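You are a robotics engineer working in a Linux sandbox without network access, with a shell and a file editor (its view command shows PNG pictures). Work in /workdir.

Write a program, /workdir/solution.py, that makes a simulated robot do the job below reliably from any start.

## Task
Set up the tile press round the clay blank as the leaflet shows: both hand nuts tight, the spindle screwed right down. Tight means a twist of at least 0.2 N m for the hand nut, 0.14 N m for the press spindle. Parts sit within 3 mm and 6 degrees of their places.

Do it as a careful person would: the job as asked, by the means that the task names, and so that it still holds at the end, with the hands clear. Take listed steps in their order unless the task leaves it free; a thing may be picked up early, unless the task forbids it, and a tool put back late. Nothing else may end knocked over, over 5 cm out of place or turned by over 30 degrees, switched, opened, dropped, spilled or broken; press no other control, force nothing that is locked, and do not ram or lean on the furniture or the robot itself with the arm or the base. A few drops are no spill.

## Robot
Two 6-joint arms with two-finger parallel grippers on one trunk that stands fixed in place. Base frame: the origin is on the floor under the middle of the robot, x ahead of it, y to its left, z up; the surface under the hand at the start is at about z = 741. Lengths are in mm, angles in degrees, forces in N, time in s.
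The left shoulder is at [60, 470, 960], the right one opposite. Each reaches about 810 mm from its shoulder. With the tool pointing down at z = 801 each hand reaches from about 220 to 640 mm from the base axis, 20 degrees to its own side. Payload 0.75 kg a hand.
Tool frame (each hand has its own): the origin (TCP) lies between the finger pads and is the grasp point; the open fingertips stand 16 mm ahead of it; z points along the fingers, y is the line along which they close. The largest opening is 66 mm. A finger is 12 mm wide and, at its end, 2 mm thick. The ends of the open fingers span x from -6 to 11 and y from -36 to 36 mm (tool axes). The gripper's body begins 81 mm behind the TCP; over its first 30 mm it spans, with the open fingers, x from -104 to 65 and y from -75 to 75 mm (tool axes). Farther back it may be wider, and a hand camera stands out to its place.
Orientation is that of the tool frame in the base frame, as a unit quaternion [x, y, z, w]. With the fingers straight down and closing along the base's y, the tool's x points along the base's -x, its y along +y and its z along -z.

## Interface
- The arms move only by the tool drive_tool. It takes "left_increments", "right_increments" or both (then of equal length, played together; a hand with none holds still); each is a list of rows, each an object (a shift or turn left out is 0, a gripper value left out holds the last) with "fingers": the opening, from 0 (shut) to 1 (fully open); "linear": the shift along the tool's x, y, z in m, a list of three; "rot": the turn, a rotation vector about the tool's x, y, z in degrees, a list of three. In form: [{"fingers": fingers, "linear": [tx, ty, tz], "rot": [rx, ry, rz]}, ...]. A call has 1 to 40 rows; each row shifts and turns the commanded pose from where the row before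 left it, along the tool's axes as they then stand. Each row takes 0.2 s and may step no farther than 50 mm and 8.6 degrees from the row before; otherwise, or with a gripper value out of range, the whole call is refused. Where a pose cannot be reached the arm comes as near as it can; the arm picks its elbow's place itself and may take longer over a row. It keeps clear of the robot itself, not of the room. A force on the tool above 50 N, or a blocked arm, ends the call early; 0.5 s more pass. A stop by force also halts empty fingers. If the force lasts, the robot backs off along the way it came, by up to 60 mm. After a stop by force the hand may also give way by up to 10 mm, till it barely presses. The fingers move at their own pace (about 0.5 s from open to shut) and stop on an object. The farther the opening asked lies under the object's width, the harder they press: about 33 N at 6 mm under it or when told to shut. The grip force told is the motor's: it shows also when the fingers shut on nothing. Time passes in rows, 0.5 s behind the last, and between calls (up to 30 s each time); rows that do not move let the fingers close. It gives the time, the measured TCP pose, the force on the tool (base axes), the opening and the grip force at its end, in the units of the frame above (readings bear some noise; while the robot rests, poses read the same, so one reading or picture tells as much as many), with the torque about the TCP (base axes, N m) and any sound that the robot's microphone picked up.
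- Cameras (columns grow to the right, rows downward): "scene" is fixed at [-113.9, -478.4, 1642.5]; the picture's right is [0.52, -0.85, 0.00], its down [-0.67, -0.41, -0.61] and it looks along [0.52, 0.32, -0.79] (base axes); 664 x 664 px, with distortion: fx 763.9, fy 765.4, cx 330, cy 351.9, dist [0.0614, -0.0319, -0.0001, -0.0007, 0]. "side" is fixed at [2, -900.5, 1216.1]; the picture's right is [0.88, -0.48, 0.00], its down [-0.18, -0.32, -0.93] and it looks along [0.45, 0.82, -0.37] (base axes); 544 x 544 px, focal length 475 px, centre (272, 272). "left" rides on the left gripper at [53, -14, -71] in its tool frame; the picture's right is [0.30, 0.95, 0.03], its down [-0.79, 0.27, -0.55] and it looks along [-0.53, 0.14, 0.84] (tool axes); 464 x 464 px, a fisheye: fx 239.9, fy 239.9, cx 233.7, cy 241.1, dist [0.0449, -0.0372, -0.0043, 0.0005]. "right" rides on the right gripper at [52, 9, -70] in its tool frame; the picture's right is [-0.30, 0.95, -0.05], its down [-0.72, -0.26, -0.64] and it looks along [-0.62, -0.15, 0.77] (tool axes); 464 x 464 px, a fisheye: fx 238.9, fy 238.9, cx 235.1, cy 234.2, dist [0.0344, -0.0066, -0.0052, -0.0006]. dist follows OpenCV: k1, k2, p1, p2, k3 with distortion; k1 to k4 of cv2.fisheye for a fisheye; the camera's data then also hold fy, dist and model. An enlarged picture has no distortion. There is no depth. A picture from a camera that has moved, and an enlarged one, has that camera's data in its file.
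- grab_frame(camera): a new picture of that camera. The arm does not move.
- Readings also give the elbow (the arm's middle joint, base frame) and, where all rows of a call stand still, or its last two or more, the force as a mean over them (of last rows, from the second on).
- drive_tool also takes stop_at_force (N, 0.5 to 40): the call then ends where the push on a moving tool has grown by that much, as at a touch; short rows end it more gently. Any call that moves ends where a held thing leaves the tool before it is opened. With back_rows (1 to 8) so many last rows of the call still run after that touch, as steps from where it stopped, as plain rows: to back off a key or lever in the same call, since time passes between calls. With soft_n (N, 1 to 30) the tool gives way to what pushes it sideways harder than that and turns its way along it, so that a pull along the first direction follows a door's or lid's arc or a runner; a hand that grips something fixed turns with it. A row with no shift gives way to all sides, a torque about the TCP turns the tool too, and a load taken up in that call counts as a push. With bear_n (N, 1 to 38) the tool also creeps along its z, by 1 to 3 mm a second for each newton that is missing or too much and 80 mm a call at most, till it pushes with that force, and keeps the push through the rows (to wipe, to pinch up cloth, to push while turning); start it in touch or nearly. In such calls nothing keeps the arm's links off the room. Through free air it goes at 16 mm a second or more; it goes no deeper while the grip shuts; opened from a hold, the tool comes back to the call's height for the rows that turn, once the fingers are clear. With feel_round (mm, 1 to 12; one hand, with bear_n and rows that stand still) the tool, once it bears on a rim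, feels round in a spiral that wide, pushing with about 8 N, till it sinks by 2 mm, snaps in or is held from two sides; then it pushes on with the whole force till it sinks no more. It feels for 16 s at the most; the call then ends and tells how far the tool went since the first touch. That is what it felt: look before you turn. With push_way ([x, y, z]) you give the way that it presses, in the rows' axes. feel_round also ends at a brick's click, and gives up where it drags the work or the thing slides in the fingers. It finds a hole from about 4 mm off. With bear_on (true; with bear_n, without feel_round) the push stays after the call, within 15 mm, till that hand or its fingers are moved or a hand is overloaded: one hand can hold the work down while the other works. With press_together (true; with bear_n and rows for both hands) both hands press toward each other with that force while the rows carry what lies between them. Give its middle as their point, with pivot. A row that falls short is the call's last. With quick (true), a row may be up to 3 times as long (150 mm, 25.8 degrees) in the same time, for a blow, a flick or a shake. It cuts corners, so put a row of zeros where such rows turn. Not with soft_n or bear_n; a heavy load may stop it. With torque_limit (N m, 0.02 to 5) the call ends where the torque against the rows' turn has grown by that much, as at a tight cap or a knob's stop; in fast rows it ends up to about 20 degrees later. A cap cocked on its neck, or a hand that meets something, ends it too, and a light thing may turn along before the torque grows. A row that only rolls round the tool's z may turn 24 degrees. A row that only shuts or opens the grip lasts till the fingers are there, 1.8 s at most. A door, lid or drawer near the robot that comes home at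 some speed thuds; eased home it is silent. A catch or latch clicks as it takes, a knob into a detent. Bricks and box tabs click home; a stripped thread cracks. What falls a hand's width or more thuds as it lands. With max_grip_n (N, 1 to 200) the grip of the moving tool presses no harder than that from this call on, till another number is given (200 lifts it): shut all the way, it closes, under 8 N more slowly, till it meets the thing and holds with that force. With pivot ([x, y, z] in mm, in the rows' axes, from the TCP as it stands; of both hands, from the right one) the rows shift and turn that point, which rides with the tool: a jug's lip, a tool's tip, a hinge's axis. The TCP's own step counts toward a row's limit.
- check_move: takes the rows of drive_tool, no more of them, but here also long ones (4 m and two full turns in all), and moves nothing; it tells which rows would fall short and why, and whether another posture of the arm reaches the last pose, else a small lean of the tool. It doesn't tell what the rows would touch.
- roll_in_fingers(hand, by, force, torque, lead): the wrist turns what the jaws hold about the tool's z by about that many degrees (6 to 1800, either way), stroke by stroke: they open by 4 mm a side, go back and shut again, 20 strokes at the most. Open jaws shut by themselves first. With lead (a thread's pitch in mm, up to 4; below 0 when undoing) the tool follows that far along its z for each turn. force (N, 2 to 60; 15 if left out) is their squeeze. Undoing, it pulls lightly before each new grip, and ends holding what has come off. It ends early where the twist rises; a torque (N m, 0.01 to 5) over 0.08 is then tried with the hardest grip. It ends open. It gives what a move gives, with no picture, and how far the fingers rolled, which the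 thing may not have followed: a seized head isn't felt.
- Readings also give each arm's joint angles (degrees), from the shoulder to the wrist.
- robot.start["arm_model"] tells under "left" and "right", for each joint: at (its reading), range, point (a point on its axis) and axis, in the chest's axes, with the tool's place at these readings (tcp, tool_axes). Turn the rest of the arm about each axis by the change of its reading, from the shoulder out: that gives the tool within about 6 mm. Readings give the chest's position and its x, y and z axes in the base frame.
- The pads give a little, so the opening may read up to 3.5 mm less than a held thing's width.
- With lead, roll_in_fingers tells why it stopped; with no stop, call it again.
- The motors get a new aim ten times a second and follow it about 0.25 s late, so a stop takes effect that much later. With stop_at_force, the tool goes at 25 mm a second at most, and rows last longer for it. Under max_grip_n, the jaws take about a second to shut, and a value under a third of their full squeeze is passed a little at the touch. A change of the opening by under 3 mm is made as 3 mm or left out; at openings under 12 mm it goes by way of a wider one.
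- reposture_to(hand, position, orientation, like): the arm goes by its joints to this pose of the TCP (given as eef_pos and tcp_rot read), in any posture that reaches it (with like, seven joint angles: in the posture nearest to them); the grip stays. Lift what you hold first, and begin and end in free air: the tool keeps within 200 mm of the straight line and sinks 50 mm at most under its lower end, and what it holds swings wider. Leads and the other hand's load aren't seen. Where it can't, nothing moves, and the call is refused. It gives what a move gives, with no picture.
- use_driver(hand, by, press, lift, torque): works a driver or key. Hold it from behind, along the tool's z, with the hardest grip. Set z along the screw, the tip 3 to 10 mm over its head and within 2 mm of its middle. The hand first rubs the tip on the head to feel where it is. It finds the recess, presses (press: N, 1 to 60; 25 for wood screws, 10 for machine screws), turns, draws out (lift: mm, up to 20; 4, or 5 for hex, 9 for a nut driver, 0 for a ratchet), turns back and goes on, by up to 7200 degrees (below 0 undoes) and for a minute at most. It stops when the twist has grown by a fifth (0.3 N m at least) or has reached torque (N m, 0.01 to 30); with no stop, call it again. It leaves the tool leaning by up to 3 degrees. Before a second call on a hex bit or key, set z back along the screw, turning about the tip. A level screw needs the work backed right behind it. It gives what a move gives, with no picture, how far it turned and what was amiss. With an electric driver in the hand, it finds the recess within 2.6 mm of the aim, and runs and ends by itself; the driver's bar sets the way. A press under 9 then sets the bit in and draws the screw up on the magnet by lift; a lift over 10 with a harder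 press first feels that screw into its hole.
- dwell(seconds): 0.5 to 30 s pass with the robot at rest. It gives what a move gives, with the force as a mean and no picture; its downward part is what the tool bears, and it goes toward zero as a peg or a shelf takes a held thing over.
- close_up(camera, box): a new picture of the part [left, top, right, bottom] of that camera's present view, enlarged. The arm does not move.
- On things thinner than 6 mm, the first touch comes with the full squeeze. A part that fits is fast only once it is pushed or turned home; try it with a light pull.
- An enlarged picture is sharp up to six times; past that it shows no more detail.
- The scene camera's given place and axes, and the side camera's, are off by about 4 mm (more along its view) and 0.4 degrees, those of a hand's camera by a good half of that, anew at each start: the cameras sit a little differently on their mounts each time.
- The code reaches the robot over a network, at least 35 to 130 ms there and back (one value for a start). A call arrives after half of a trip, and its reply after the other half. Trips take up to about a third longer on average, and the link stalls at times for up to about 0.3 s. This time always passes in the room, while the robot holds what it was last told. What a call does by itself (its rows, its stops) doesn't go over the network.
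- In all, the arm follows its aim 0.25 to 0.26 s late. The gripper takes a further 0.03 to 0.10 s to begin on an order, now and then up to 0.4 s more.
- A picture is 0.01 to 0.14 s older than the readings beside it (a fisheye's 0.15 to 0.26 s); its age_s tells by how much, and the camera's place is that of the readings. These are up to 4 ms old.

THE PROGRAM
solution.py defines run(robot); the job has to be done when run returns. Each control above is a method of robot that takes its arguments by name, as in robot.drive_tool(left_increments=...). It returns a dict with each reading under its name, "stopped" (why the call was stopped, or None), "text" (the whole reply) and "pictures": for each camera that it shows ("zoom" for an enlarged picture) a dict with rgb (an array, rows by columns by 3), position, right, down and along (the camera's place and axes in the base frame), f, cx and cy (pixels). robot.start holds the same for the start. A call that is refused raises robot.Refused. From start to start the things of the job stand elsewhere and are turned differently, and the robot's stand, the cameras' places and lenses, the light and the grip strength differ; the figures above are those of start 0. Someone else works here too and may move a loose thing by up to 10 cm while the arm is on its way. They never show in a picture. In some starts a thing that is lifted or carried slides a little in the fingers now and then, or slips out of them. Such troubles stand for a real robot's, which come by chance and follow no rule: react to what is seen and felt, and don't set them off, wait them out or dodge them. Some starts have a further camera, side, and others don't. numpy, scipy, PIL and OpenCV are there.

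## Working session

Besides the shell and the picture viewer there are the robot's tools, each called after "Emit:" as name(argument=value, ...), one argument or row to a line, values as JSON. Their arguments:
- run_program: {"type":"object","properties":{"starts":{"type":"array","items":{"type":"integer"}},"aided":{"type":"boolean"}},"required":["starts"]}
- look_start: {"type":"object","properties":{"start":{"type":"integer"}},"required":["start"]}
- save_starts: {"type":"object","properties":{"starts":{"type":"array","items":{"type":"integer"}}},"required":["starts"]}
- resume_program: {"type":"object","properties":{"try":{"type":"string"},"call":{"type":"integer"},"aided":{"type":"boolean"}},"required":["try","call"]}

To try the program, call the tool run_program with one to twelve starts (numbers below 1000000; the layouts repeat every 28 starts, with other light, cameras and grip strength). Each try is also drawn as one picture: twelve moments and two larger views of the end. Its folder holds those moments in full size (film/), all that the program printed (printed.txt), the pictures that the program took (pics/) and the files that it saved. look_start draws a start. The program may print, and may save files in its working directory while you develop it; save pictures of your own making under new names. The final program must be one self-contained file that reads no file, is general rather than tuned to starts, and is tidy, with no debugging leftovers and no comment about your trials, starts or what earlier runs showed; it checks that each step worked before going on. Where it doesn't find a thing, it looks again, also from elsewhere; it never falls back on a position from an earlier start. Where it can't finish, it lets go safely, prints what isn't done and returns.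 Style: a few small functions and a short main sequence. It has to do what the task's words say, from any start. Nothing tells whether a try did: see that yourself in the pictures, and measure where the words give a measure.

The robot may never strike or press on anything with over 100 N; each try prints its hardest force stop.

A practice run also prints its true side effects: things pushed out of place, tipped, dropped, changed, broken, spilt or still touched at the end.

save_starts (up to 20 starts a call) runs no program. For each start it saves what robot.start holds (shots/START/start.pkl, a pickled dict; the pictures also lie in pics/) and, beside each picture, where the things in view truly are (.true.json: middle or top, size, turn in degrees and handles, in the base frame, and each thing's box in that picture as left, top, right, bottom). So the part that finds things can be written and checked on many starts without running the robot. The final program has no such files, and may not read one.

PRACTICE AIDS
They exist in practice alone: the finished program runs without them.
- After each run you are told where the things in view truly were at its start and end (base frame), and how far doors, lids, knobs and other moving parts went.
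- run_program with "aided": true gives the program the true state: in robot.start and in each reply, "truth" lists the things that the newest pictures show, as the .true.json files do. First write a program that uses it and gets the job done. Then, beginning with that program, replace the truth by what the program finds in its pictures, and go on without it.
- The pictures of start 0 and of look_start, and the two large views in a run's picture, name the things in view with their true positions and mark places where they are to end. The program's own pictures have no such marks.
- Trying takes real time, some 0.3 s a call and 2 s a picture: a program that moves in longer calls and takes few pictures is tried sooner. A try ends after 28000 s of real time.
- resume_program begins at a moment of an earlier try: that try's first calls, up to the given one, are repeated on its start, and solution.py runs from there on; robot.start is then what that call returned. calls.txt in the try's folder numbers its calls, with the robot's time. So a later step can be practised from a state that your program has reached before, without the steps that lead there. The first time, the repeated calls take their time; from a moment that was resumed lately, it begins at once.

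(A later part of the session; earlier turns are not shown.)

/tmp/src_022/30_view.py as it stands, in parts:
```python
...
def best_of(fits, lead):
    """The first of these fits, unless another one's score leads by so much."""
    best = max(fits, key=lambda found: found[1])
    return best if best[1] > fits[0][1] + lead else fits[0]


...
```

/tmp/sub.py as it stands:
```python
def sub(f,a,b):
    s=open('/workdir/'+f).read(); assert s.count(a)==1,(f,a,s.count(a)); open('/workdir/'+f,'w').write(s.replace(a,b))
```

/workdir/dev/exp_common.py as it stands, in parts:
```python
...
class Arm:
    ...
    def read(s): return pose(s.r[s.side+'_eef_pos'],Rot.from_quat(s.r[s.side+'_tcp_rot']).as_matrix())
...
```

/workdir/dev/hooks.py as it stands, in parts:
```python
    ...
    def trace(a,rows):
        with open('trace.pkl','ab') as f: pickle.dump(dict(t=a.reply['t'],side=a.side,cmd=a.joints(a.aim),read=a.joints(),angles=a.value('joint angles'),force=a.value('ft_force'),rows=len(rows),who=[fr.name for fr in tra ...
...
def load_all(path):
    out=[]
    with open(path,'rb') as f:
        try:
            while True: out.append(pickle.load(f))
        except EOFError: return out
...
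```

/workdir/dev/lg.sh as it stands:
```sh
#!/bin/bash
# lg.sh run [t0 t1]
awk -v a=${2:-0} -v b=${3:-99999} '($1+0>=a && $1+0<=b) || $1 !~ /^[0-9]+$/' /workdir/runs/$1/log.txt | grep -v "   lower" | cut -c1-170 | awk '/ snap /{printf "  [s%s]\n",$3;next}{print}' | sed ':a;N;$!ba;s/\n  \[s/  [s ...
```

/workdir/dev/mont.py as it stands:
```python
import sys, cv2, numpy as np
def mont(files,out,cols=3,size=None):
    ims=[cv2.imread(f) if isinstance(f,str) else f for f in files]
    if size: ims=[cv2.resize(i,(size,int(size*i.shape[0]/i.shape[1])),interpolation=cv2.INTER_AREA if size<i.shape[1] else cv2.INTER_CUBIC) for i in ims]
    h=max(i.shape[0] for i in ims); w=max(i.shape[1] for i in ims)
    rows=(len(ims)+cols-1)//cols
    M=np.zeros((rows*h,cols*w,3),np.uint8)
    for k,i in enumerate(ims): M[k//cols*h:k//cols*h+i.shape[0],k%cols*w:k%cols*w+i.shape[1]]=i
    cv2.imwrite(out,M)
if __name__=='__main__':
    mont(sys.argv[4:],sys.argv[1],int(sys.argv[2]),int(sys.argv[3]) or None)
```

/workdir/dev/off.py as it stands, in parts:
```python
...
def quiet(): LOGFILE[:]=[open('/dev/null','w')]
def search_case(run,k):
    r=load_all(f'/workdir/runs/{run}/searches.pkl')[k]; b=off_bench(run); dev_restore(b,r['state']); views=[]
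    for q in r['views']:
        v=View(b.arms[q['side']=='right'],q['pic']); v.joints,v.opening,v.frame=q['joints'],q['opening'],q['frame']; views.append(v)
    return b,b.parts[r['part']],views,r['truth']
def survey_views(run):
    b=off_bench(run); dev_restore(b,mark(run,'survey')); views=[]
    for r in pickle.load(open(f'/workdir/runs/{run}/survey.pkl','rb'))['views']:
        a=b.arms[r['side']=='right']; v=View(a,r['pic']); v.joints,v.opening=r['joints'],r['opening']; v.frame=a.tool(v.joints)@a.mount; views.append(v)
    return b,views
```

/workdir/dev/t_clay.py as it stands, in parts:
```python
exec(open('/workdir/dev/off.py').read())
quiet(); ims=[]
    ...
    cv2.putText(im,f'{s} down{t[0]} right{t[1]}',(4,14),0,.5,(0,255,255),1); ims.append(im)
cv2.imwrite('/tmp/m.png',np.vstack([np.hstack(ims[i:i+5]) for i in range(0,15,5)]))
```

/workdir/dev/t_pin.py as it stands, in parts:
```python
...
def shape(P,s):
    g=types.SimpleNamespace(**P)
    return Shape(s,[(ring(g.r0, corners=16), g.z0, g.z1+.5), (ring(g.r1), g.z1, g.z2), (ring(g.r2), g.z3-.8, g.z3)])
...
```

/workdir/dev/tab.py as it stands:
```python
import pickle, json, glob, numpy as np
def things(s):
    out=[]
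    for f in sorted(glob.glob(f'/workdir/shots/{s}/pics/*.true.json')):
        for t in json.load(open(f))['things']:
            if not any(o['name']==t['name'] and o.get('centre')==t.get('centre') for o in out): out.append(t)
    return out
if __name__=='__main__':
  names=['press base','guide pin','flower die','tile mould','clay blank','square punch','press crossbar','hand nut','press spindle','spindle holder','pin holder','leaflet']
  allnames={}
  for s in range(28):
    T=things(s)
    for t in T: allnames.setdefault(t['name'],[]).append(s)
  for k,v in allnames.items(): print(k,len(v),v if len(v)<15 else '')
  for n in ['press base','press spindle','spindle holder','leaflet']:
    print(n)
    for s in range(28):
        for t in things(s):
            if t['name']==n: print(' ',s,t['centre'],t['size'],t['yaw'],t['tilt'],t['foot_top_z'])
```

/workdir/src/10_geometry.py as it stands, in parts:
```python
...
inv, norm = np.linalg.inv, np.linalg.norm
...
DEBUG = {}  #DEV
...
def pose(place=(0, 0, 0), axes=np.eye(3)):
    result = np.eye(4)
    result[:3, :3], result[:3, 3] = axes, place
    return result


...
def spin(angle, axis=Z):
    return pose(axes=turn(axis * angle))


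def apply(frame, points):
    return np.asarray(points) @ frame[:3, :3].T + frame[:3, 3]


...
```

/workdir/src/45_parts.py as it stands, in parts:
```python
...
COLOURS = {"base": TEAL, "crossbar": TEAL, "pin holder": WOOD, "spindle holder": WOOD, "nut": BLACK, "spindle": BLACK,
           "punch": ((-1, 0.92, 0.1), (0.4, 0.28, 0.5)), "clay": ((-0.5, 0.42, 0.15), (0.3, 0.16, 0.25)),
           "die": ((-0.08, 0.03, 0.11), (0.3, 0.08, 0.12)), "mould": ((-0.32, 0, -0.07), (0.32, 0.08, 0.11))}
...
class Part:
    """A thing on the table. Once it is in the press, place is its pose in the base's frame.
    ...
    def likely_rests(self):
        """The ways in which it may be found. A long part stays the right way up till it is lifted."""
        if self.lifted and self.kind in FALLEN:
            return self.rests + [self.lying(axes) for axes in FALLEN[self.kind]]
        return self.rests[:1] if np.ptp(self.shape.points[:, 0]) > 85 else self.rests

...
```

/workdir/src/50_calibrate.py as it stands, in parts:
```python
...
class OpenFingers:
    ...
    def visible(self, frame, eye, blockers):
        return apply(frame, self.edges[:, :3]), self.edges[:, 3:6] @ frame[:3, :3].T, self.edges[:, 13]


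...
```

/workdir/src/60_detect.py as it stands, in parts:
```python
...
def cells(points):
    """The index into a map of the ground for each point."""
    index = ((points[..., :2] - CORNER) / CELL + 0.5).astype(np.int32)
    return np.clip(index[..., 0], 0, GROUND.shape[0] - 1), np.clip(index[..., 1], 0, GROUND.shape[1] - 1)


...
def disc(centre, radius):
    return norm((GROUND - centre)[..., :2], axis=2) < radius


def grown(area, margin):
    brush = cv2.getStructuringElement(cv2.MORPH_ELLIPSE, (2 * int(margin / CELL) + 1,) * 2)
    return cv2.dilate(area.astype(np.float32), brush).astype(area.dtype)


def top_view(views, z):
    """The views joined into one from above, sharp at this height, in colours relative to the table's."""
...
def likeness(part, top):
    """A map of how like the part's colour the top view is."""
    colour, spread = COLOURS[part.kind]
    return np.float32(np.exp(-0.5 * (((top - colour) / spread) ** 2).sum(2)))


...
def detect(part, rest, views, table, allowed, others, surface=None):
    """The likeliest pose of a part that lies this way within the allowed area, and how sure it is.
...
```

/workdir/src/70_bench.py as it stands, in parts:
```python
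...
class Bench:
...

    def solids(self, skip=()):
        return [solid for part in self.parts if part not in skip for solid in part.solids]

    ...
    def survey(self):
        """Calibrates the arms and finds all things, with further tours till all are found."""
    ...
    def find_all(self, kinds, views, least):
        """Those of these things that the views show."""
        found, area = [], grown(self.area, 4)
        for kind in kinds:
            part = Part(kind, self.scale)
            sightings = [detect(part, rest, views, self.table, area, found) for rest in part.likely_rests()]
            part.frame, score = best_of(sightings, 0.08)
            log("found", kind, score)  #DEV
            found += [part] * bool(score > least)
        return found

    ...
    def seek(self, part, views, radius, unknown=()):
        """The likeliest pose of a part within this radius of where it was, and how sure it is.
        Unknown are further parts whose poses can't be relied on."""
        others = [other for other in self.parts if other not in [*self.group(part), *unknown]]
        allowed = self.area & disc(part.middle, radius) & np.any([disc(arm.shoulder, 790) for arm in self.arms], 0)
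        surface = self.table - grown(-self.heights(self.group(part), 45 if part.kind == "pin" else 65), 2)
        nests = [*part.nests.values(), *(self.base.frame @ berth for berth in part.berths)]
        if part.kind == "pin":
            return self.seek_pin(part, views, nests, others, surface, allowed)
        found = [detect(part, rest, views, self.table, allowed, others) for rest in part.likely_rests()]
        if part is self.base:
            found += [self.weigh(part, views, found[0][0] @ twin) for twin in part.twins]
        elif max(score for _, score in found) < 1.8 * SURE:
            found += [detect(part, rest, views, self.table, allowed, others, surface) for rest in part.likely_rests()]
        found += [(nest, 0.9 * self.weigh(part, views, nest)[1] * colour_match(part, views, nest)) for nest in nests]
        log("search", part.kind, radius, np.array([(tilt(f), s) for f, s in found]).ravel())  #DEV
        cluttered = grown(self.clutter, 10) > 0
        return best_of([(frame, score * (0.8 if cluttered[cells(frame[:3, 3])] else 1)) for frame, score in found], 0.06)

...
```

```bash
cd /workdir && dev/lg.sh 052_start195 | sed -n '/MARK step 9/,$p' | cut -c1-200 | head -40; echo; dev/lg.sh 052_start202 | sed -n '1,20p;/MARK step 5/,$p' | cut -c1-200 | head -40; python - <<'E'
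exec(open('/workdir/dev/off.py').read())
ims=[]
for run in ('052_start195','052_start202'):
    S=load_all(f'runs/{run}/searches.pkl'); print([(round(s['state']['t']),len(s['views'])) for s in S])
    for s in S[-4 if '195' in run else -2:]:
        if len(s['views'])==2:
            for q in s['views']:
                im=q['pic']['rgb'][...,::-1].copy(); cv2.putText(im,f"{run} {s['state']['t']:.0f}",(4,16),0,.55,(0,255,255),1); ims.append(im)
mont(ims,'/tmp/m.png',4,464)
E
```

```text
842 MARK step 9 spindle
842 plan spindle 2.01 now 0.07 direct 1000.31 arm 1 via [335. -96.52 753.5 ] lean 16.18 16.11 w 46.4
865 locate spindle 0.64 [-0.7 0.44 -0.42 -0. -0.02 0.5 ] [s137]
870 locate spindle 0.64 [-0.17 0.43 -0.55 -0. -0.03 0.45] [s138]
873 locate spindle 0.52 [ 0.09 0.01 0. 0. -0.01 -0.3 ] [s139]
873 pick spindle off [-0.41 -0.49 -0.52 -0.02 -0.15 -0.2 ]
875 gripped 44.4 46.4 33.3
882 hold spindle 0.47 [-0.17 -0.2 0.03 0.11 -0.01 -0.87] 0.47 [-0.17 -0.2 0.03 0.11 -0.01 -0.87] [s140]
889 locate spindle 0.6 [ 1.33 0.03 -1.18 -0.04 -0. 1.42] [s141]
889 plan spindle 1.14 now 0.67 direct 1.14 arm 0 goal [480.17 206.73 832.52] lean 49.09 24.93 w 46.4
901 locate spindle 0.59 [ 0.1 0.8 -0.64 -0.11 -0. -0.33] [s142]
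905 locate spindle 0.61 [ 0.15 -0.23 0.28 -0.13 -0. -0. ] [s143]
908 locate spindle 0.52 [ 0.36 0.01 0.72 -0.04 -0. 0.23] [s144]
908 pick spindle off [ 0.08 -0.18 0.57 -0.16 0.04 0.09]
910 gripped 44.8 46.4 33.1
913 TROUBLE the left arm was stopped: stopped in row 4 (left hand): the held thing left the tool; the commanded pose is now the measured one
933 search spindle 170 [ 73. 0.26 179.98 0.05 0. 0. 55. 0.16 73. 0. 180. 0. 0. 0. 72.9 0.08 73.04 0. 0.07 0. ]
1017 search spindle 2000 [ 72.96 0.26 179.98 0.23 0.01 0.16 55.02 0.13 87.3 0.37 179.4 0.06 0.43 0.12 72.85 0.18 73.04 0. 0.07 0.02] [s145]
1017 plan spindle 1000.31 now 1000.0 direct 1000.31 arm 0 goal [480.17 206.73 832.52] lean 105.76 19.93 w 46.4
1017 shove 525.44 [515.89 148.31 823.91 1. ] [-57.96 15.53]
1017 TROUBLE no hand could bring the spindle to its place
1063 locate base 0.75 [-0.41 1.46 -0.14 -0.09 -0.04 -0.84] [s146]
1063 locate base 0.69 [-0.58 -0.29 -0.3 0.1 0.14 0.18] [s147]
1063 search spindle 170 [ 73.01 0.11 180. 0. 0. 0. 55. 0.58 90.35 0.23 178.6 0.44 0. 0. 87.44 0.31 73.04 0. 0.08 0.01] [s148]
1063 plan spindle 1.95 now 0.04 direct 2.41 arm 0 via [339.18 274.18 753.5 ] lean 0.0 18.0 w 46.4
1095 locate spindle 0.06 [10.63 0.18 -0.14 0.01 0. -2.26] [s149]
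1095 TROUBLE the spindle is not where it was
1111 locate base 0.78 [ 0.35 0.44 0.19 -0.15 -0.18 -0.04] [s150]
1111 locate base 0.7 [ 0.15 -0.68 -0.23 -0.03 -0.06 0.03] [s151]
1111 search spindle 170 [ 73. 0. 180. 0. 0. 0. 55.02 0.1 98.18 0.07 180. 0. 0. 0. 93.78 0.1 73.04 0. 0.23 0.02]
1192 search spindle 2000 [ 72.97 0.34 179.94 0.25 0. 0.16 54.95 0.14 70.66 0.21 180. 0. 0. 0. 92.66 0.19 73.04 0. 0.23 0.01]
1192 GIVEN UP Traceback (most recent call last):
 File "solution.py", line 1963, in run
 persist(assemble, bench, next(part for part in bench.all(kind) if part.place is None), *seat)
 ~~~~~~~^^^^^^^^^^^^^^^^^^^^^^^^^^^^^^^^^^^^^^^^^^^^^^^^^^^^^^^^^^^^^^^^^^^^^^^^^^^^^^^^^^^^^^
 File "solution.py", line 1576, in persist
 bench.search(thing)
 ~~~~~~~~~~~~^^^^^^^
 File "solution.py", line 1299, in search
 raise Lost(f"the {part.kind} is not to be found lying so that it can be used")

74 found base 0.3
74 found crossbar 0.73
74 found base 0.47
74 found crossbar 0.88
74 found base 0.47
74 found crossbar 0.88
74 found base 0.47
74 found crossbar 0.88
74 found punch 0.58
74 found mould 0.72
74 found pin holder 0.76
74 found clay 0.76
74 found spindle holder 0.7
74 found die 0.52
74 found nut 0.78
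74 found nut 0.69
74 found spindle 0.6
74 MARK survey
74 drags 2.5 [4, 13]
119 drag grasp 0.09 0 lean 5.02 along 0.99 [-41.53 -11.13 0. ]
402 MARK step 5 punch
402 plan punch 1000.0 now 1000.0 direct 1000.0 arm 0 goal [419.43 123.54 778.68] lean 123.0 0.03 w 20.26
402 shove 1000.8 [872.77 151.14 766.68 1. ] [-42.43 42.43]
402 TROUBLE no hand could bring the punch to its place
429 search punch 170 [ 0.01 0.16 35. 0.15 123.01 0.26 0. 0. 35. 0. 123.77 0.13]
506 search punch 2000 [ 0.12 0.15 34.97 0.12 123.04 0.22 1.57 0.11 51.52 0.04 87.48 0.16]
506 GIVEN UP Traceback (most recent call last):
 File "solution.py", line 1963, in run
 persist(assemble, bench, next(part for part in bench.all(kind) if part.place is None), *seat)
 ~~~~~~~^^^^^^^^^^^^^^^^^^^^^^^^^^^^^^^^^^^^^^^^^^^^^^^^^^^^^^^^^^^^^^^^^^^^^^^^^^^^^^^^^^^^^^
 File "solution.py", line 1576, in persist
 bench.search(thing)
 ~~~~~~~~~~~~^^^^^^^
 File "solution.py", line 1299, in search
 raise Lost(f"the {part.kind} is not to be found lying so that it can be used")
<run_path>.Lost: the punch is not to be found lying so that it can be used

[(225, 2), (333, 2), (495, 2), (861, 2), (933, 2), (1018, 16), (1064, 2), (1089, 2), (1111, 2), (1192, 16)]
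[(119, 2), (164, 2), (177, 2), (223, 2), (429, 2), (507, 16)]
```

View /tmp/m.png

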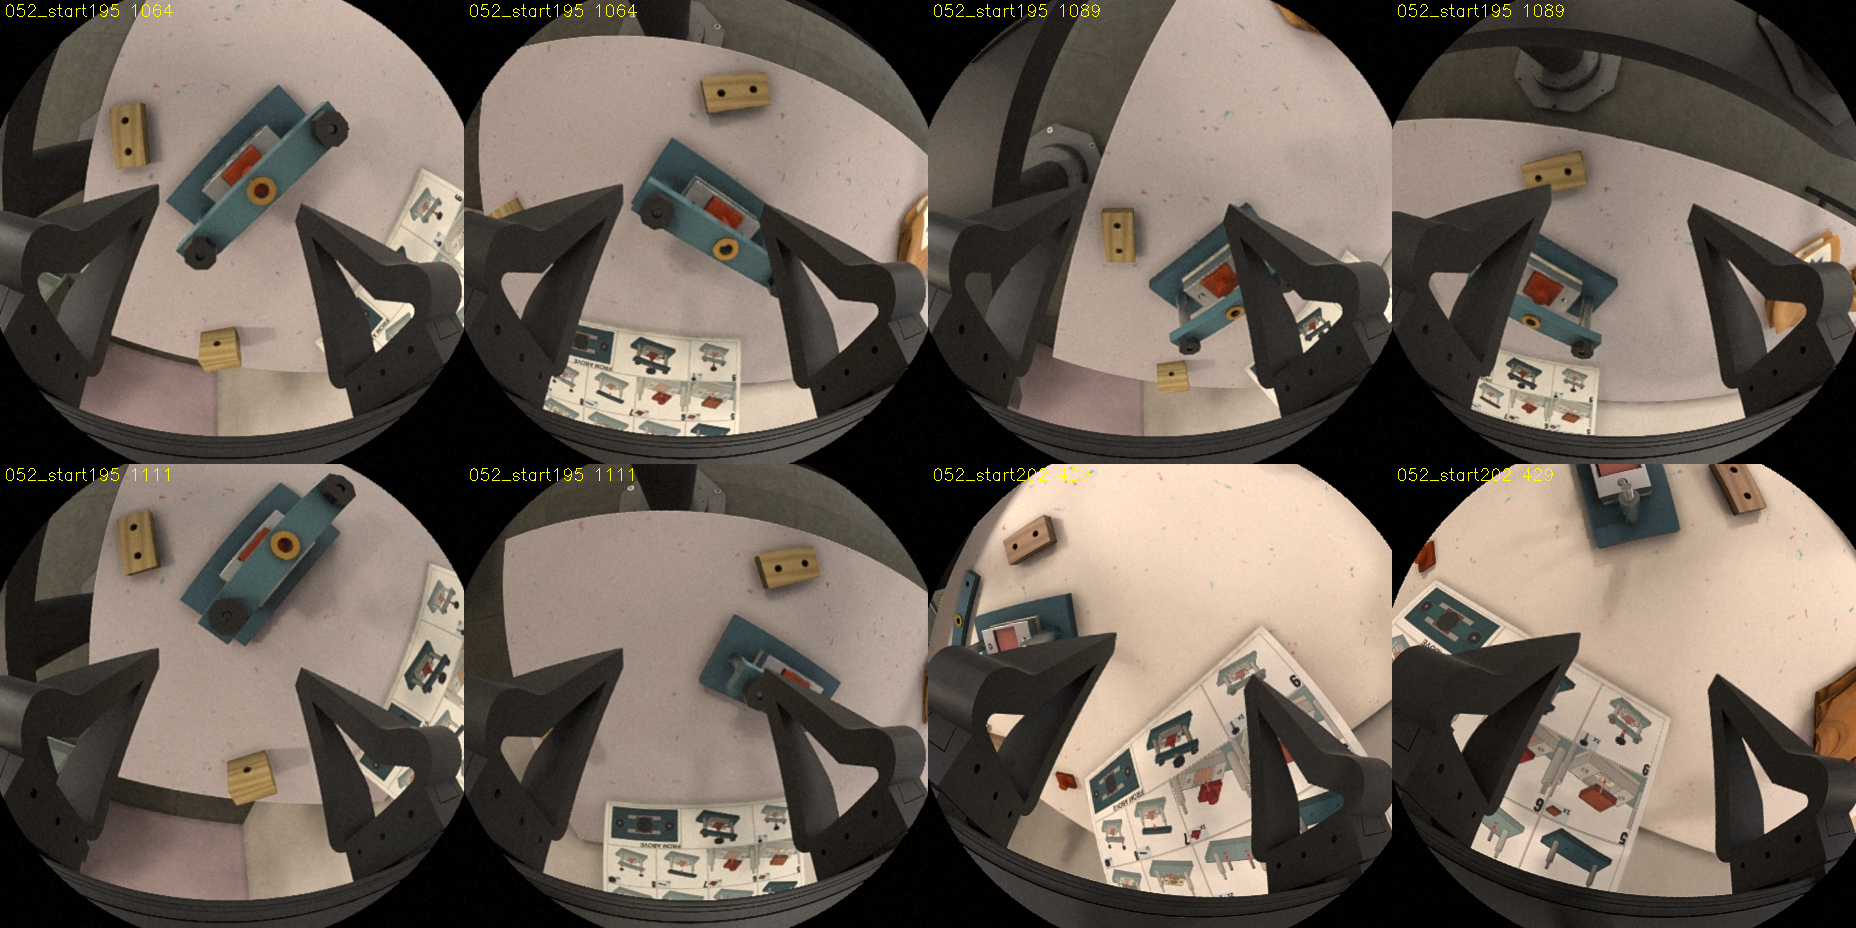

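```bash
cd /workdir && cat src/75_plan.py; sed -n '/^def table_area/,$p' src/60_detect.py
```

```text
# ---------------------------------------------------------------- choosing grasps

NEVER, PER_MOVE, BACK_OF_TABLE = 1e3, 0.7, 600
SPOTS = box(range(230, 580, 15), range(-330, 480, 15), [0])


def opening_for(width):
    return min(WIDE_OPEN, width + 12)


def leaning(tools):
    return np.degrees(np.arccos(np.clip(-tools[..., 2, 2], -1, 1)))


def crowding(bench, part):
    """Maps of the heights of all other things, with ever wider margins round them."""
    heights, margins = bench.heights([part]), ((2, 0), (4, 10), (8, 16), (12, 22))
    return np.stack([np.maximum(grown(heights, margin), bench.stand(room)) for margin, room in margins], -1)


def pose_costs(bench, arm, tools, opening, maps):
    """How awkward each of these tool poses is, from lean, cant, reach and room round the hand; NEVER where it can't be."""
    costs, lean = np.full(len(tools), NEVER), leaning(tools)
    use = np.flatnonzero(lean < 63)
    leeway = np.minimum(arm.leeway(tools[use]), arm.leeway(shift(z=25) @ tools[use])) if len(use) else use
    use, leeway = use[leeway > 0], leeway[leeway > 0]
    hand = np.float32(arm.hand_points(opening))
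    slack = np.float32(bench.table + 0.04 * (TIP[2, 3] - hand[:, 2]) - 1)
    for first in range(0, len(use), 500):
        batch = use[first:first + 500]
        points = hand @ np.float32(tools[batch, :3, :3]).transpose(0, 2, 1) + np.float32(tools[batch, None, :3, 3])
        hits = (points[..., 2:] - slack[:, None] < maps[cells(points)]).any(1)
        costs[batch] = hits @ [NEVER, 1.0, 0.3, 0.1] + (lean[batch] / 60) ** 2
    canted = opening * (1 - norm(tools[use, :2, 1], axis=1)) > 7
    costs[use] += np.interp(leeway, (0, 4, 22), (4, 0.4, 0)) + 4 * canted
    for barred in arm.barred:
        costs += 3 * (norm((tools - barred) * [150, 150, 150, 1], axis=(1, 2)) < 80)
    return costs


def grasp_costs(bench, part, frames):
    """For each pose of the part, each arm and each grasp, how awkward it is to take or leave it there."""
    (grasps, widths, firm), maps = part.grasps(bench.arms[0]), crowding(bench, part)
    costs = np.zeros((len(frames), 2, len(grasps)))
    for (k, arm), width in product(enumerate(bench.arms), set(widths)):
        tools = (np.array(frames)[:, None] @ grasps[widths == width]).reshape(-1, 4, 4)
        costs[:, k, widths == width] = pose_costs(bench, arm, tools, opening_for(width), maps).reshape(len(frames), -1)
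    return costs + 0.3 * ~firm


def clearance(free):
    """A map of how far each free cell is from the nearest that is not."""
    return cv2.distanceTransform(free.astype(np.uint8), cv2.DIST_L2, 5) * CELL


def free_poses(bench, part, count, rests, avoid=np.False_):
    """A spread of poses in which the part could be laid on the table, the more the nearer to the robot's middle."""
    room = clearance(~grown(~bench.area, 14) & (bench.heights([part]) == 0) & (GROUND[..., 0] < BACK_OF_TABLE) & ~avoid)
    attitudes, found = [spin(yaw) @ rest for yaw in ROUND for rest in rests], []
    for k, attitude in enumerate(attitudes):
        points = apply(attitude, part.shape.points)
        points = np.r_[points[ConvexHull(points[:, :2]).vertices], points[::10]]
        found += [(*spot[:2], k, spare) for spot, spare in zip(SPOTS, room[cells(SPOTS[:, None] + points)].min(1)) if spare > 12]
    found = np.reshape(found, (-1, 4))
    appeal = np.minimum(found[:, 3], 35) / (1 + (found[:, 1] / 150) ** 2)
    chosen = found[np.argsort(bench.chance.exponential(size=len(found)) / appeal)[:count]]
    return [shift(x, y, bench.table) @ attitudes[int(k)] for x, y, k, _ in chosen]


def next_move(bench, part, goals, goal_costs, avoid=np.False_):
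    """The first move (arm, grasp's number, pose, its number if it's a goal) on the easiest way of the part to any goal.
    The part is laid down on the way where that lets a hand take it better. Where there is no way, the arm is None."""
    now = np.minimum(grasp_costs(bench, part, [part.frame]), grasp_costs(bench, part, [shift(z=3) @ part.frame]) + 5)
    frames, costs = list(goals), goal_costs
    for count in (100, 400):
        if (now + costs).min() > (1.3 if count == 100 else 4):
            stops = free_poses(bench, part, count, part.may_rest(), avoid)
            at_stops, onward = grasp_costs(bench, part, stops), goal_costs.min(0)
            for _ in range(2):
                via = at_stops + (at_stops + onward).min((1, 2), keepdims=True) + PER_MOVE * (5 if part.kind == "pin" else 1)
                onward = np.minimum(onward, via.min(0))
            frames, costs = frames + stops, np.concatenate([costs, via])
    k, arm, grasp = np.unravel_index((now + costs).argmin(), costs.shape)
    log("plan", part.kind, (now + costs).min(), "now", now[0, arm, grasp], "direct", (now + goal_costs).min(), "arm", arm, "goal" if k < len(goals) else "via", frames[k][:3, 3],  #DEV
        "lean", leaning(part.frame @ part.known_grasps[0][grasp]), leaning(frames[k] @ part.known_grasps[0][grasp]), "w", part.known_grasps[1][grasp])  #DEV
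    return bench.arms[arm] if (now + costs).min() < NEVER else None, grasp, frames[k], k if k < len(goals) else None
def table_area(top):
    """Where the table is: within the long straight edges at which the darker floor ends."""
    area, slope = np.ones(GROUND.shape[:2], bool), np.stack(np.gradient(cv2.blur(top[..., 0], (3, 3))), -1)
    bright = np.clip(2 * top[..., 0] + 2.2, 0, 1)
    for inward in (0, 90):
        rises = []
        for angle in np.arange(inward - 20, inward + 20, 0.5):
            normal = turn(Z * angle)[:, 0]
            depth = np.int32((GROUND @ normal + 1200) / CELL)
            rise = np.bincount(depth.ravel(), (np.clip(slope @ normal[:2], -0.1, 0.1) * bright).ravel())
            rises.append((rise.max(), depth > rise.argmax()))
        rise, inside = max(rises, key=lambda found: found[0])
        DEBUG[inward] = rise  #DEV
        area &= inside | (rise < 4)
    return area


def come_to_rest(part, frame, surface):
    """The pose, raised and tipped so that the part's middle is as low as this map of heights allows."""
    points, centre = apply(frame, part.shape.points), pose(apply(frame, part.shape.middle))
    x, y, _ = (points - centre[:3, 3]).T
    rise, *slopes = linprog([1, 0, 0], np.c_[-np.ones(len(x)), -y, x], points[:, 2] - surface[cells(points)],
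                            bounds=[(None, None), (-0.8, 0.8), (-0.8, 0.8)]).x
    tipping = unit(np.array(slopes)) * np.degrees(np.arctan(norm(slopes)))
    return nudged(centre, np.r_[0, 0, rise, tipping, 0]) @ inv(centre) @ frame


def settle_on_things(part, views, frame, surface, blockers):
    """The pose of a part that lies on or against other things near this pose, and the share of its edges found."""
    shifts, fits = box(*[range(-8, 9, 2)] * 2, (-5, 0, 5)), []
    for step in box((-5, 5), (-5, 5), [0]):
        guess = slide(views, part.shape, [come_to_rest(part, pose(step) @ frame, surface)], shifts, blockers)
        fits.append(fit(views, part.alone, guess, (8, 8, 8, 4, 4, 8), 5, blockers))
    return max(fits, key=lambda found: found[1] * part.credit(found[0]))


def wrong_face(part, view, frame):
    """Whether a part in this pose would show its boss or flower where the picture doesn't, or the other way round."""
    if part.kind not in FACES or abs(frame[2, 2]) < 0.7:
        return False
    (*radii, on_top), upright = FACES[part.kind], frame[2, 2] > 0
    rings = [at_height(ring(radius * part.scale), 2 * part.shape.middle[2] * upright) for radius in radii]
    inner, outer = np.log(view.colours(apply(frame, rings))[0][..., 0] + 16.0)
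    ripple, brighter = np.median(abs(inner - np.roll(inner, 2))), np.median(inner) - np.median(outer)
    DEBUG["boss"] = ripple, brighter  #DEV
    return (ripple > 0.035 if part.kind == "die" else brighter > 0.22) != (upright == on_top)


def detect(part, rest, views, table, allowed, others, surface=None):
    """The likeliest pose of a part that lies this way within the allowed area, and how sure it is.
    It is sought on the table, or on a surface that is given as a map of heights."""
    blockers, best = [solid for other in others for solid in other.solids], (rest, 0.0)
    taken = np.any([footprint(other.points) for other in others], 0)
    level, allowed = (table, allowed & ~taken) if surface is None else (table + 15, allowed & grown(surface > table, 80))
    for frame, hue in proposals(part, rest, views, level, allowed):
        near = facing(views, apply(frame, part.shape.middle))
        if near:
            frame, score = (settle_on_table(part, near, frame, 9, blockers) if surface is None
                            else settle_on_things(part, near, frame, surface, blockers))
            if allowed[cells(apply(frame, part.shape.middle))] and distance(apply(frame, part.shape.points), blockers).min() > -4:
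                score *= min(1.0, 2 * hue) if surface is None else colour_match(part, near, frame)
                score *= part.credit(frame) * (0.3 if wrong_face(part, near[0], frame) else 1)
                DEBUG.setdefault("cand", []).append((part.kind, frame, score, hue, DEBUG.get("boss")))  #DEV
                best = max(best, (frame, score - 0.05 * (surface is not None)), key=lambda found: found[1])
    return best


def measure_scale(parts, views):
    """The parts' true scale and the table's height, from where the parts seem to be in each view."""
    sights = []
    for part in parts:
        found = [(*fit([view], part.alone, part.frame, (20, 20, 20, 0.3, 0.3, 3), 8), view.eye) for view in views]
        found = sorted(found, key=lambda item: -item[1] / norm(item[2] - part.middle))[:6]
        sights.append([(eye, frame[:3, 3] - eye) for frame, _, eye in found])
    eyes, rays = np.moveaxis(sights, 2, 0)
    ratios = np.arange(0.9, 1.1, 0.001)
    places = eyes + ratios[:, None, None, None] * rays
    best = norm(places - np.median(places, 2, keepdims=True), axis=3).sum((1, 2)).argmin()
    DEBUG["scale"] = places[best][0], 0  #DEV
    return parts[0].scale * ratios[best], np.median(places[best, ..., 2])
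```

```bash
cd /workdir && sed -n '1,/^def settle_on_table/p' src/60_detect.py; python - <<'E'
exec(open('/workdir/dev/off.py').read()); quiet()
ims=[]
for run in ('052_start202','052_start195'):
    b,views=survey_views(run); top=top_view(views,b.table)
    im=np.clip(np.exp(top[...,:1])*170+np.stack([-top[...,2]*100,0*top[...,0],top[...,1]*100],-1),0,255).astype(np.uint8)
    im[~b.area]//=2; im[b.clutter>0,0]=255
    for p in b.parts: cv2.circle(im,tuple(int(c) for c in cells(p.middle)[::-1]),4,(0,255,0),-1)
    if '195' in run:
        T=load_all(f'runs/{run}/trace.pkl'); print([(round(q['t']),q['tip'].round()) for q in T if 908<q['t']<918])
        for q in T:
            if 908<q['t']<916: cv2.circle(im,tuple(int(c) for c in cells(q['tip'])[::-1]),4,(0,0,255),-1)
    else:
        p=Part('punch',b.scale)
        for rest in p.likely_rests():
            DEBUG['cand']=[]; detect(p,rest,views,b.table,grown(b.area,4),b.parts[:2])
            print([(c[1][:3,3].round(),round(c[2],2),round(c[3],2)) for c in DEBUG['cand']])
    ims.append(im[::-1,::-1].copy())
cv2.imwrite('/tmp/m.png',np.hstack(ims))
E
```

```text
# ---------------------------------------------------------------- finding things

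CORNER, FAR_CORNER, CELL = np.array([140.0, -620.0]), np.array([860.0, 680.0]), 2.0
GROUND = ground_grid(CORNER, FAR_CORNER, CELL, 0)
FLAT_SLACK = (10, 10, 1.5, 0.3, 0.3, 10)


def cells(points):
    """The index into a map of the ground for each point."""
    index = ((points[..., :2] - CORNER) / CELL + 0.5).astype(np.int32)
    return np.clip(index[..., 0], 0, GROUND.shape[0] - 1), np.clip(index[..., 1], 0, GROUND.shape[1] - 1)


def footprint(points):
    corners = cv2.convexHull(np.stack(cells(points)[::-1], -1))
    return cv2.fillConvexPoly(np.zeros(GROUND.shape[:2], np.uint8), corners, 1) > 0


def disc(centre, radius):
    return norm((GROUND - centre)[..., :2], axis=2) < radius


def grown(area, margin):
    brush = cv2.getStructuringElement(cv2.MORPH_ELLIPSE, (2 * int(margin / CELL) + 1,) * 2)
    return cv2.dilate(area.astype(np.float32), brush).astype(area.dtype)


def top_view(views, z):
    """The views joined into one from above, sharp at this height, in colours relative to the table's."""
    grid, total, weights = GROUND + Z * z, np.full(GROUND.shape, -5e-7), 1e-7
    for view in views:
        rgb, seen = view.colours(grid)
        colours, steep = np.log(rgb + np.float32(8)), unit(view.eye - grid)[..., 2]
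        below = colours[seen & (steep > 0.65) & (abs(grid[..., 0] - 450) < 200) & (abs(grid[..., 1] - 80) < 420)]
        if len(below) > 500:
            table = np.median(below[below[:, 2] >= np.median(below[:, 2])], 0)
            weight = (steep ** 12 * cv2.blur(np.float32(~grown(~seen, 10)), (7, 7)))[..., None]
            total, weights = total + (colours - table) * weight, weights + weight
    return np.float32(total / weights @ np.array([[1 / 3, 1, 0], [1 / 3, -1, 1], [1 / 3, 0, -1]]))


def edge_maps(top):
    """For eight directions of an edge, how clearly the top view shows one."""
    down, across = (cv2.Sobel(top, cv2.CV_32F, *way) / 8 for way in ((0, 1), (1, 0)))
    for angle in np.radians(np.arange(8, dtype=np.float32) * 22.5):
        c, s = np.cos(angle), np.sin(angle)
        strength = np.maximum(norm(across * c - down * s, axis=2) - norm(down * c + across * s, axis=2), 0)
        yield cv2.blur(cv2.dilate(strength ** 2 / (strength ** 2 + 0.025 ** 2), np.ones((3, 3))), (3, 3))


def pattern_mean(maps, offsets):
    """For each cell, the mean of the maps' values, each taken at its offset from that cell."""
    steps = np.round(offsets[:, :2] / CELL).astype(int)
    return sum(np.roll(values, -step, (0, 1)) for values, step in zip(maps, steps)) / len(steps)


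def likeness(part, top):
    """A map of how like the part's colour the top view is."""
    colour, spread = COLOURS[part.kind]
    return np.float32(np.exp(-0.5 * (((top - colour) / spread) ** 2).sum(2)))


def colour_match(part, views, frame):
    """How well the views show the part's colour in this pose, from 0 to 1."""
    core = apply(frame, part.shape.core)
    return min(1.0, 2 * likeness(part, top_view(views, core[:, 2].max()))[cells(core)].mean())


def proposals(part, rest, views, table, allowed):
    """The poses at which the part, lying this way, best matches the top view, each with its match in colour."""
    level = np.median(part.shape.visible(rest, Z * 1e4)[0][:, 2])
    top, upright = top_view(views, table + level), abs(rest[2, 2]) > 0.99
    edges, alike = list(edge_maps(top)), likeness(part, top)
    angles = np.arange(0, 360 / len(part.twins) if upright else 360, min(10, 700 / np.ptp(part.shape.points)))
    scores, hues = [], []
    for angle in angles:
        points, ways, _ = part.shape.visible(spin(angle) @ rest, Z * 1e4)
        use = np.flatnonzero((abs(ways[:, 2]) < 0.7) & (abs(points[:, 2] - level) < 25))
        use = use[::len(use) // 90 + 1]
        outline = pattern_mean([edges[round(heading(way) / 22.5) % 8] for way in ways[use]], points[use])
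        hues.append(pattern_mean(repeat(alike), apply(spin(angle) @ rest, part.shape.core)))
        scores.append(hues[-1] * outline ** 2 * allowed)
    scores = np.array(scores)
    for _ in range(4 if upright else 12):
        k, *cell = np.unravel_index(scores.argmax(), scores.shape)
        yield pose(GROUND[tuple(cell)] + Z * table) @ spin(angles[k]) @ rest, hues[k][tuple(cell)]
        similar = np.cos(np.radians(angles - angles[k])) > (-2 if upright else 0.9)
        scores[similar[:, None, None] & disc(GROUND[tuple(cell)], 16)] = 0


def facing(views, point, count=4):
    """The views that show this point best."""
    near = sorted((view for view in views if norm(view.eye - point) < 520), key=lambda view: norm(view.eye - point))
    return [v for v in near if v.contains(v.project(point), 25)[0] and not hidden(point[None], v.eye, v.fingers(), -3)[0]][:count]


def settle_on_table(part, views, frame, reach, blockers=()):
[(array([ 642., -109.,  734.]), np.float64(0.15), np.float32(0.1)), (array([ 642., -109.,  734.]), np.float64(0.13), np.float32(0.09)), (array([697., 183., 735.]), np.float64(0.06), np.float32(0.07)), (array([474., 571., 735.]), np.float64(0.04), np.float32(0.08))]
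[(array([826., 172., 747.]), np.float64(0.36), np.float32(0.4)), (array([843., 173., 748.]), np.float64(0.21), np.float32(0.36)), (array([847., 176., 748.]), np.float64(0.28), np.float32(0.44)), (array([854., 173., 748.]), np.float64(0.31), np.float32(0.41)), (array([849., 172., 748.]), np.float64(0.26), np.float32(0.39)), (array([827., 174., 747.]), np.float64(0.26), np.float32(0.36)), (array([856., 166., 748.]), np.float64(0.34), np.float32(0.37)), (array([846., 198., 747.]), np.float64(0.26), np.float32(0.41)), (array([845., 175., 747.]), np.float64(0.28), np.float32(0.41)), (array([858., 171., 748.]), np.float64(0.32), np.float32(0.37)), (array([846., 169., 748.]), np.float64(0.32), np.float32(0.41)), (array([ 634., -113.,  748.]), np.float64(0.11), np.float32(0.15))]
[(array([854., 181., 758.]), np.float64(0.39), np.float32(0.5)), (array([849., 203., 758.]), np.float64(0.32), np.float32(0.47)), (array([845., 180., 758.]), np.float64(0.3), np.float32(0.48)), (array([857., 178., 758.]), np.float64(0.27), np.float32(0.47)), (array([851., 175., 758.]), np.float64(0.51), np.float32(0.43)), (array([847., 176., 758.]), np.float64(0.29), np.float32(0.5)), (array([834., 174., 758.]), np.float64(0.21), np.float32(0.44)), (array([684., 171., 759.]), np.float64(0.24), np.float32(0.22)), (array([694., 177., 758.]), np.float64(0.17), np.float32(0.23)), (array([679., 161., 758.]), np.float64(0.18), np.float32(0.23)), (array([837., 172., 758.]), np.float64(0.24), np.float32(0.31)), (array([701., 182., 758.]), np.float64(0.17), np.float32(0.22))]
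[(910, array([336., -34., 771.])), (912, array([336., -34., 801.])), (915, array([336., -34., 859.])), (917, array([336., -34., 944.]))]
```

View /tmp/m.png

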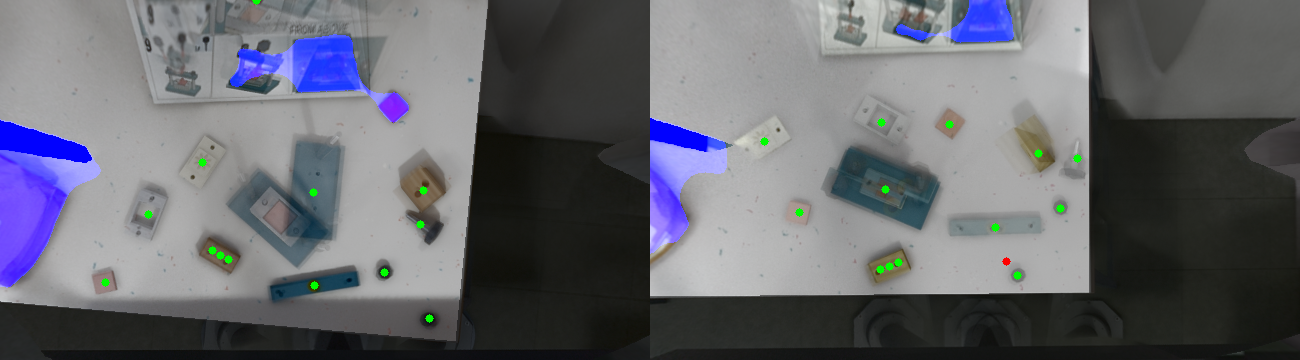

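```bash
cd /workdir && cat > /tmp/tcol.py <<'E'
exec(open('/workdir/dev/off.py').read()); quiet()
out=[]; seen=set()
paths=[]
for path in sorted(glob.glob('/workdir/runs/0[2345]*/marks.pkl'))[::-1]:
    run=path.split('/')[-2]
    if run[9:] in seen or os.path.getsize(f'/workdir/runs/{run}/survey.pkl')<6e6: continue
    seen.add(run[9:]); paths.append(run)
for run in paths[int(sys.argv[1])::2]:
    try: b,views=survey_views(run)
    except Exception as e: continue
    views=[v for v in views if v.fisheye is not None][:14]
    for p in b.parts:
        if p.kind=='pin': continue
        if run=='052_start202' and p.kind=='punch': p.frame=pose((642,-109,734))@spin(41)
        core=apply(p.frame,p.shape.core); level=np.median(p.shape.visible(p.frame,p.middle+Z*1e4)[0][:,2])
        out.append((run,p.kind,top_view(views,level)[cells(core)]))
pickle.dump(out,open(f'/tmp/col{sys.argv[1]}.pkl','wb'))
E
(timeout 570 python /tmp/tcol.py 0 > /tmp/o0 2>&1 & timeout 570 python /tmp/tcol.py 1 > /tmp/o1 2>&1; wait); cat /tmp/o0 /tmp/o1; ls -la /tmp/col?.pkl
```

```text
-rw-r--r-- 1 agent agent 281443 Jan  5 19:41 /tmp/col0.pkl
-rw-r--r-- 1 agent agent 281290 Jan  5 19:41 /tmp/col1.pkl
```

```bash
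cd /workdir && cat > /tmp/tcol2.py <<'E'
exec(open('/workdir/dev/off.py').read())
D=pickle.load(open('/tmp/col0.pkl','rb'))+pickle.load(open('/tmp/col1.pkl','rb'))
for kind in COLOURS:
    R=[d for d in D if d[1]==kind]; p=Part(kind,1)
    med=np.array([np.median(d[2],0) for d in R]); h=np.array([likeness(p,d[2][None]).mean() for d in R])
    print(kind,len(R),COLOURS[kind],'mean',med.mean(0),'sd',med.std(0),'min',med.min(0),'max',med.max(0))
    print('    ',*[f'{R[i][0][9:]}:{h[i]:.2f}{med[i]}' for i in h.argsort()[:4]])
E
python /tmp/tcol2.py | tr -s ' '
```

```text
base 130 ((-0.75, -0.35, -0.1), (0.35, 0.15, 0.2)) mean [-0.78 -0.35 -0.11] sd [0.1 0.04 0.05] min [-1. -0.44 -0.24] max [-0.57 -0.27 -0.01]
 133:0.60[-0.96 -0.35 -0.24] 126:0.63[-0.61 -0.28 -0.21] 141:0.65[-0.94 -0.27 -0.12] 179:0.65[-0.95 -0.35 -0.21]
crossbar 130 ((-0.75, -0.35, -0.1), (0.35, 0.15, 0.2)) mean [-0.75 -0.35 -0.11] sd [0.14 0.04 0.05] min [-1.37 -0.45 -0.24] max [-0.49 -0.25 0.03]
 200:0.29[-1.34 -0.25 -0.14] 116:0.35[-1.37 -0.27 -0.1 ] 4:0.42[-1.16 -0.27 -0.03] 144:0.45[-1.06 -0.31 0.03]
pin holder 130 ((-0.5, 0.19, 0.3), (0.35, 0.1, 0.25)) mean [-0.53 0.19 0.28] sd [0.13 0.04 0.09] min [-0.97 0.09 0.08] max [-0.24 0.29 0.55]
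 116:0.35[-0.97 0.23 0.25] 33:0.35[-0.79 0.29 0.21] 136:0.44[-0.54 0.13 0.55] 5:0.46[-0.8 0.26 0.21]
spindle holder 130 ((-0.5, 0.19, 0.3), (0.35, 0.1, 0.25)) mean [-0.43 0.2 0.32] sd [0.14 0.04 0.09] min [-0.82 0.1 0.11] max [-0.15 0.31 0.65]
 136:0.32[-0.56 0.15 0.65] 33:0.45[-0.57 0.31 0.28] 126:0.45[-0.19 0.22 0.11] 110:0.46[-0.82 0.27 0.27]
nut 260 ((-1.3, 0, -0.06), (0.5, 0.12, 0.15)) mean [-1.18 -0.02 -0.04] sd [0.16 0.02 0.04] min [-1.91 -0.09 -0.16] max [-0.79 0.04 0.09]
 202:0.42[-1.91 -0.02 -0.05] 182:0.49[-1.86 -0.01 -0.06] 121:0.49[-0.79 -0.06 -0.01] 14:0.52[-1.79 -0.05 -0.04]
spindle 130 ((-1.3, 0, -0.06), (0.5, 0.12, 0.15)) mean [-1.17 -0.02 -0.04] sd [0.13 0.03 0.04] min [-1.46 -0.1 -0.14] max [-0.77 0.05 0.07]
 181:0.46[-0.79 -0.1 -0.07] 126:0.51[-0.77 0.01 -0.14] 151:0.60[-0.91 0.04 -0.13] 125:0.60[-1.09 -0.08 0.01]
punch 130 ((-1, 0.92, 0.1), (0.4, 0.28, 0.5)) mean [-0.94 0.9 0.1 ] sd [0.13 0.12 0.25] min [-1.61 0.65 -0.35] max [-0.66 1.15 1.33]
 202:0.02[-1.61 0.96 1.33] 139:0.35[-1.31 0.82 0.65] 181:0.39[-0.92 0.76 0.71] 144:0.42[-0.84 1.15 -0.35]
clay 130 ((-0.5, 0.42, 0.15), (0.3, 0.16, 0.25)) mean [-0.51 0.41 0.14] sd [0.12 0.06 0.12] min [-0.91 0.31 -0.1 ] max [-0.24 0.55 0.52]
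 31:0.24[-0.8 0.37 0.48] 123:0.31[-0.64 0.41 0.52] 103:0.44[-0.91 0.44 0.03] 19:0.47[-0.67 0.54 -0.05]
die 130 ((-0.08, 0.03, 0.11), (0.3, 0.08, 0.12)) mean [-0.02 0.02 0.11] sd [0.11 0.03 0.05] min [-0.27 -0.05 -0.04] max [0.19 0.1 0.23]
 126:0.36[ 0.15 0.05 -0.04] 136:0.41[-0.11 -0.05 0.2 ] 127:0.41[0.14 0. 0.22] 175:0.45[ 0.11 -0.02 0.21]
mould 130 ((-0.32, 0, -0.07), (0.32, 0.08, 0.11)) mean [-0.27 -0.02 -0.06] sd [0.13 0.02 0.04] min [-0.56 -0.08 -0.19] max [0.02 0.03 0.03]
 201:0.38[-0.01 -0.05 0.01] 10:0.41[-0. -0.06 -0.11] 151:0.44[ 0. -0.02 -0.15] 146:0.44[-0.01 -0.07 -0.08]
```

```bash
cd /workdir && python - <<'E'
exec(open('dev/sub.py').read())
sub('src/45_parts.py','''"punch": ((-1, 0.92, 0.1), (0.4, 0.28, 0.5)), "clay": ((-0.5, 0.42, 0.15), (0.3, 0.16, 0.25))''','''"punch": ((-1.1, 0.92, 0.3), (0.6, 0.26, 1.3)), "clay": ((-0.56, 0.43, 0.2), (0.38, 0.15, 0.4))''')
sub('src/70_bench.py','''    def solids(self, skip=()):''','''    def reach(self):
        """A map of where a hand can get to."""
        return np.any([disc(arm.shoulder, 790) for arm in self.arms], 0)

    def solids(self, skip=()):''')
sub('src/70_bench.py','''np.any([disc(arm.shoulder, 790) for arm in self.arms], 0)
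        surface''','''self.reach()
        surface''')
sub('src/70_bench.py','''[], grown(self.area, 4)''','''[], grown(self.area, 4) & self.reach()''')
E
cat > /tmp/tdet.py <<'E'
exec(open('/workdir/dev/off.py').read()); quiet()
D=pickle.load(open(f'/tmp/col{sys.argv[1]}.pkl','rb'))
for run in dict.fromkeys(d[0] for d in D):
    b,views=survey_views(run); views=[v for v in views if v.fisheye is not None][:14]; out=[]
    for kind in('punch','clay'):
        k=[p.kind for p in b.parts].index(kind); true=b.parts[k].middle if run+kind!='052_start202punch' else np.array([642,-109,748])
        p=Part(kind,b.scale); DEBUG['cand']=[]
        f,s=best_of([detect(p,r,views,b.table,grown(b.area,4)&b.reach(),b.parts[:k]) for r in p.likely_rests()],0.08)
        false=max([c[2] for c in DEBUG['cand'] if norm((apply(c[1],p.shape.middle)-true)[:2])>30],default=0)
        out+=[norm((apply(f,p.shape.middle)-true)[:2]),s,false]
    print(run,*np.round(out,2),flush=True)
E
(python /tmp/tdet.py 0 > /tmp/o0 2>&1 & python /tmp/tdet.py 1 > /tmp/o1 2>&1; wait); cat /tmp/o0 /tmp/o1 | wc -l; cat /tmp/o0 /tmp/o1 | awk '$2>3 || $5>3 || $3-$4<0.3 || $6-$7<0.25'
```

```text
Still running in the background as job /tmp/bash_jobs.1000/8616a25f4cd6 (pid 20000).
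```

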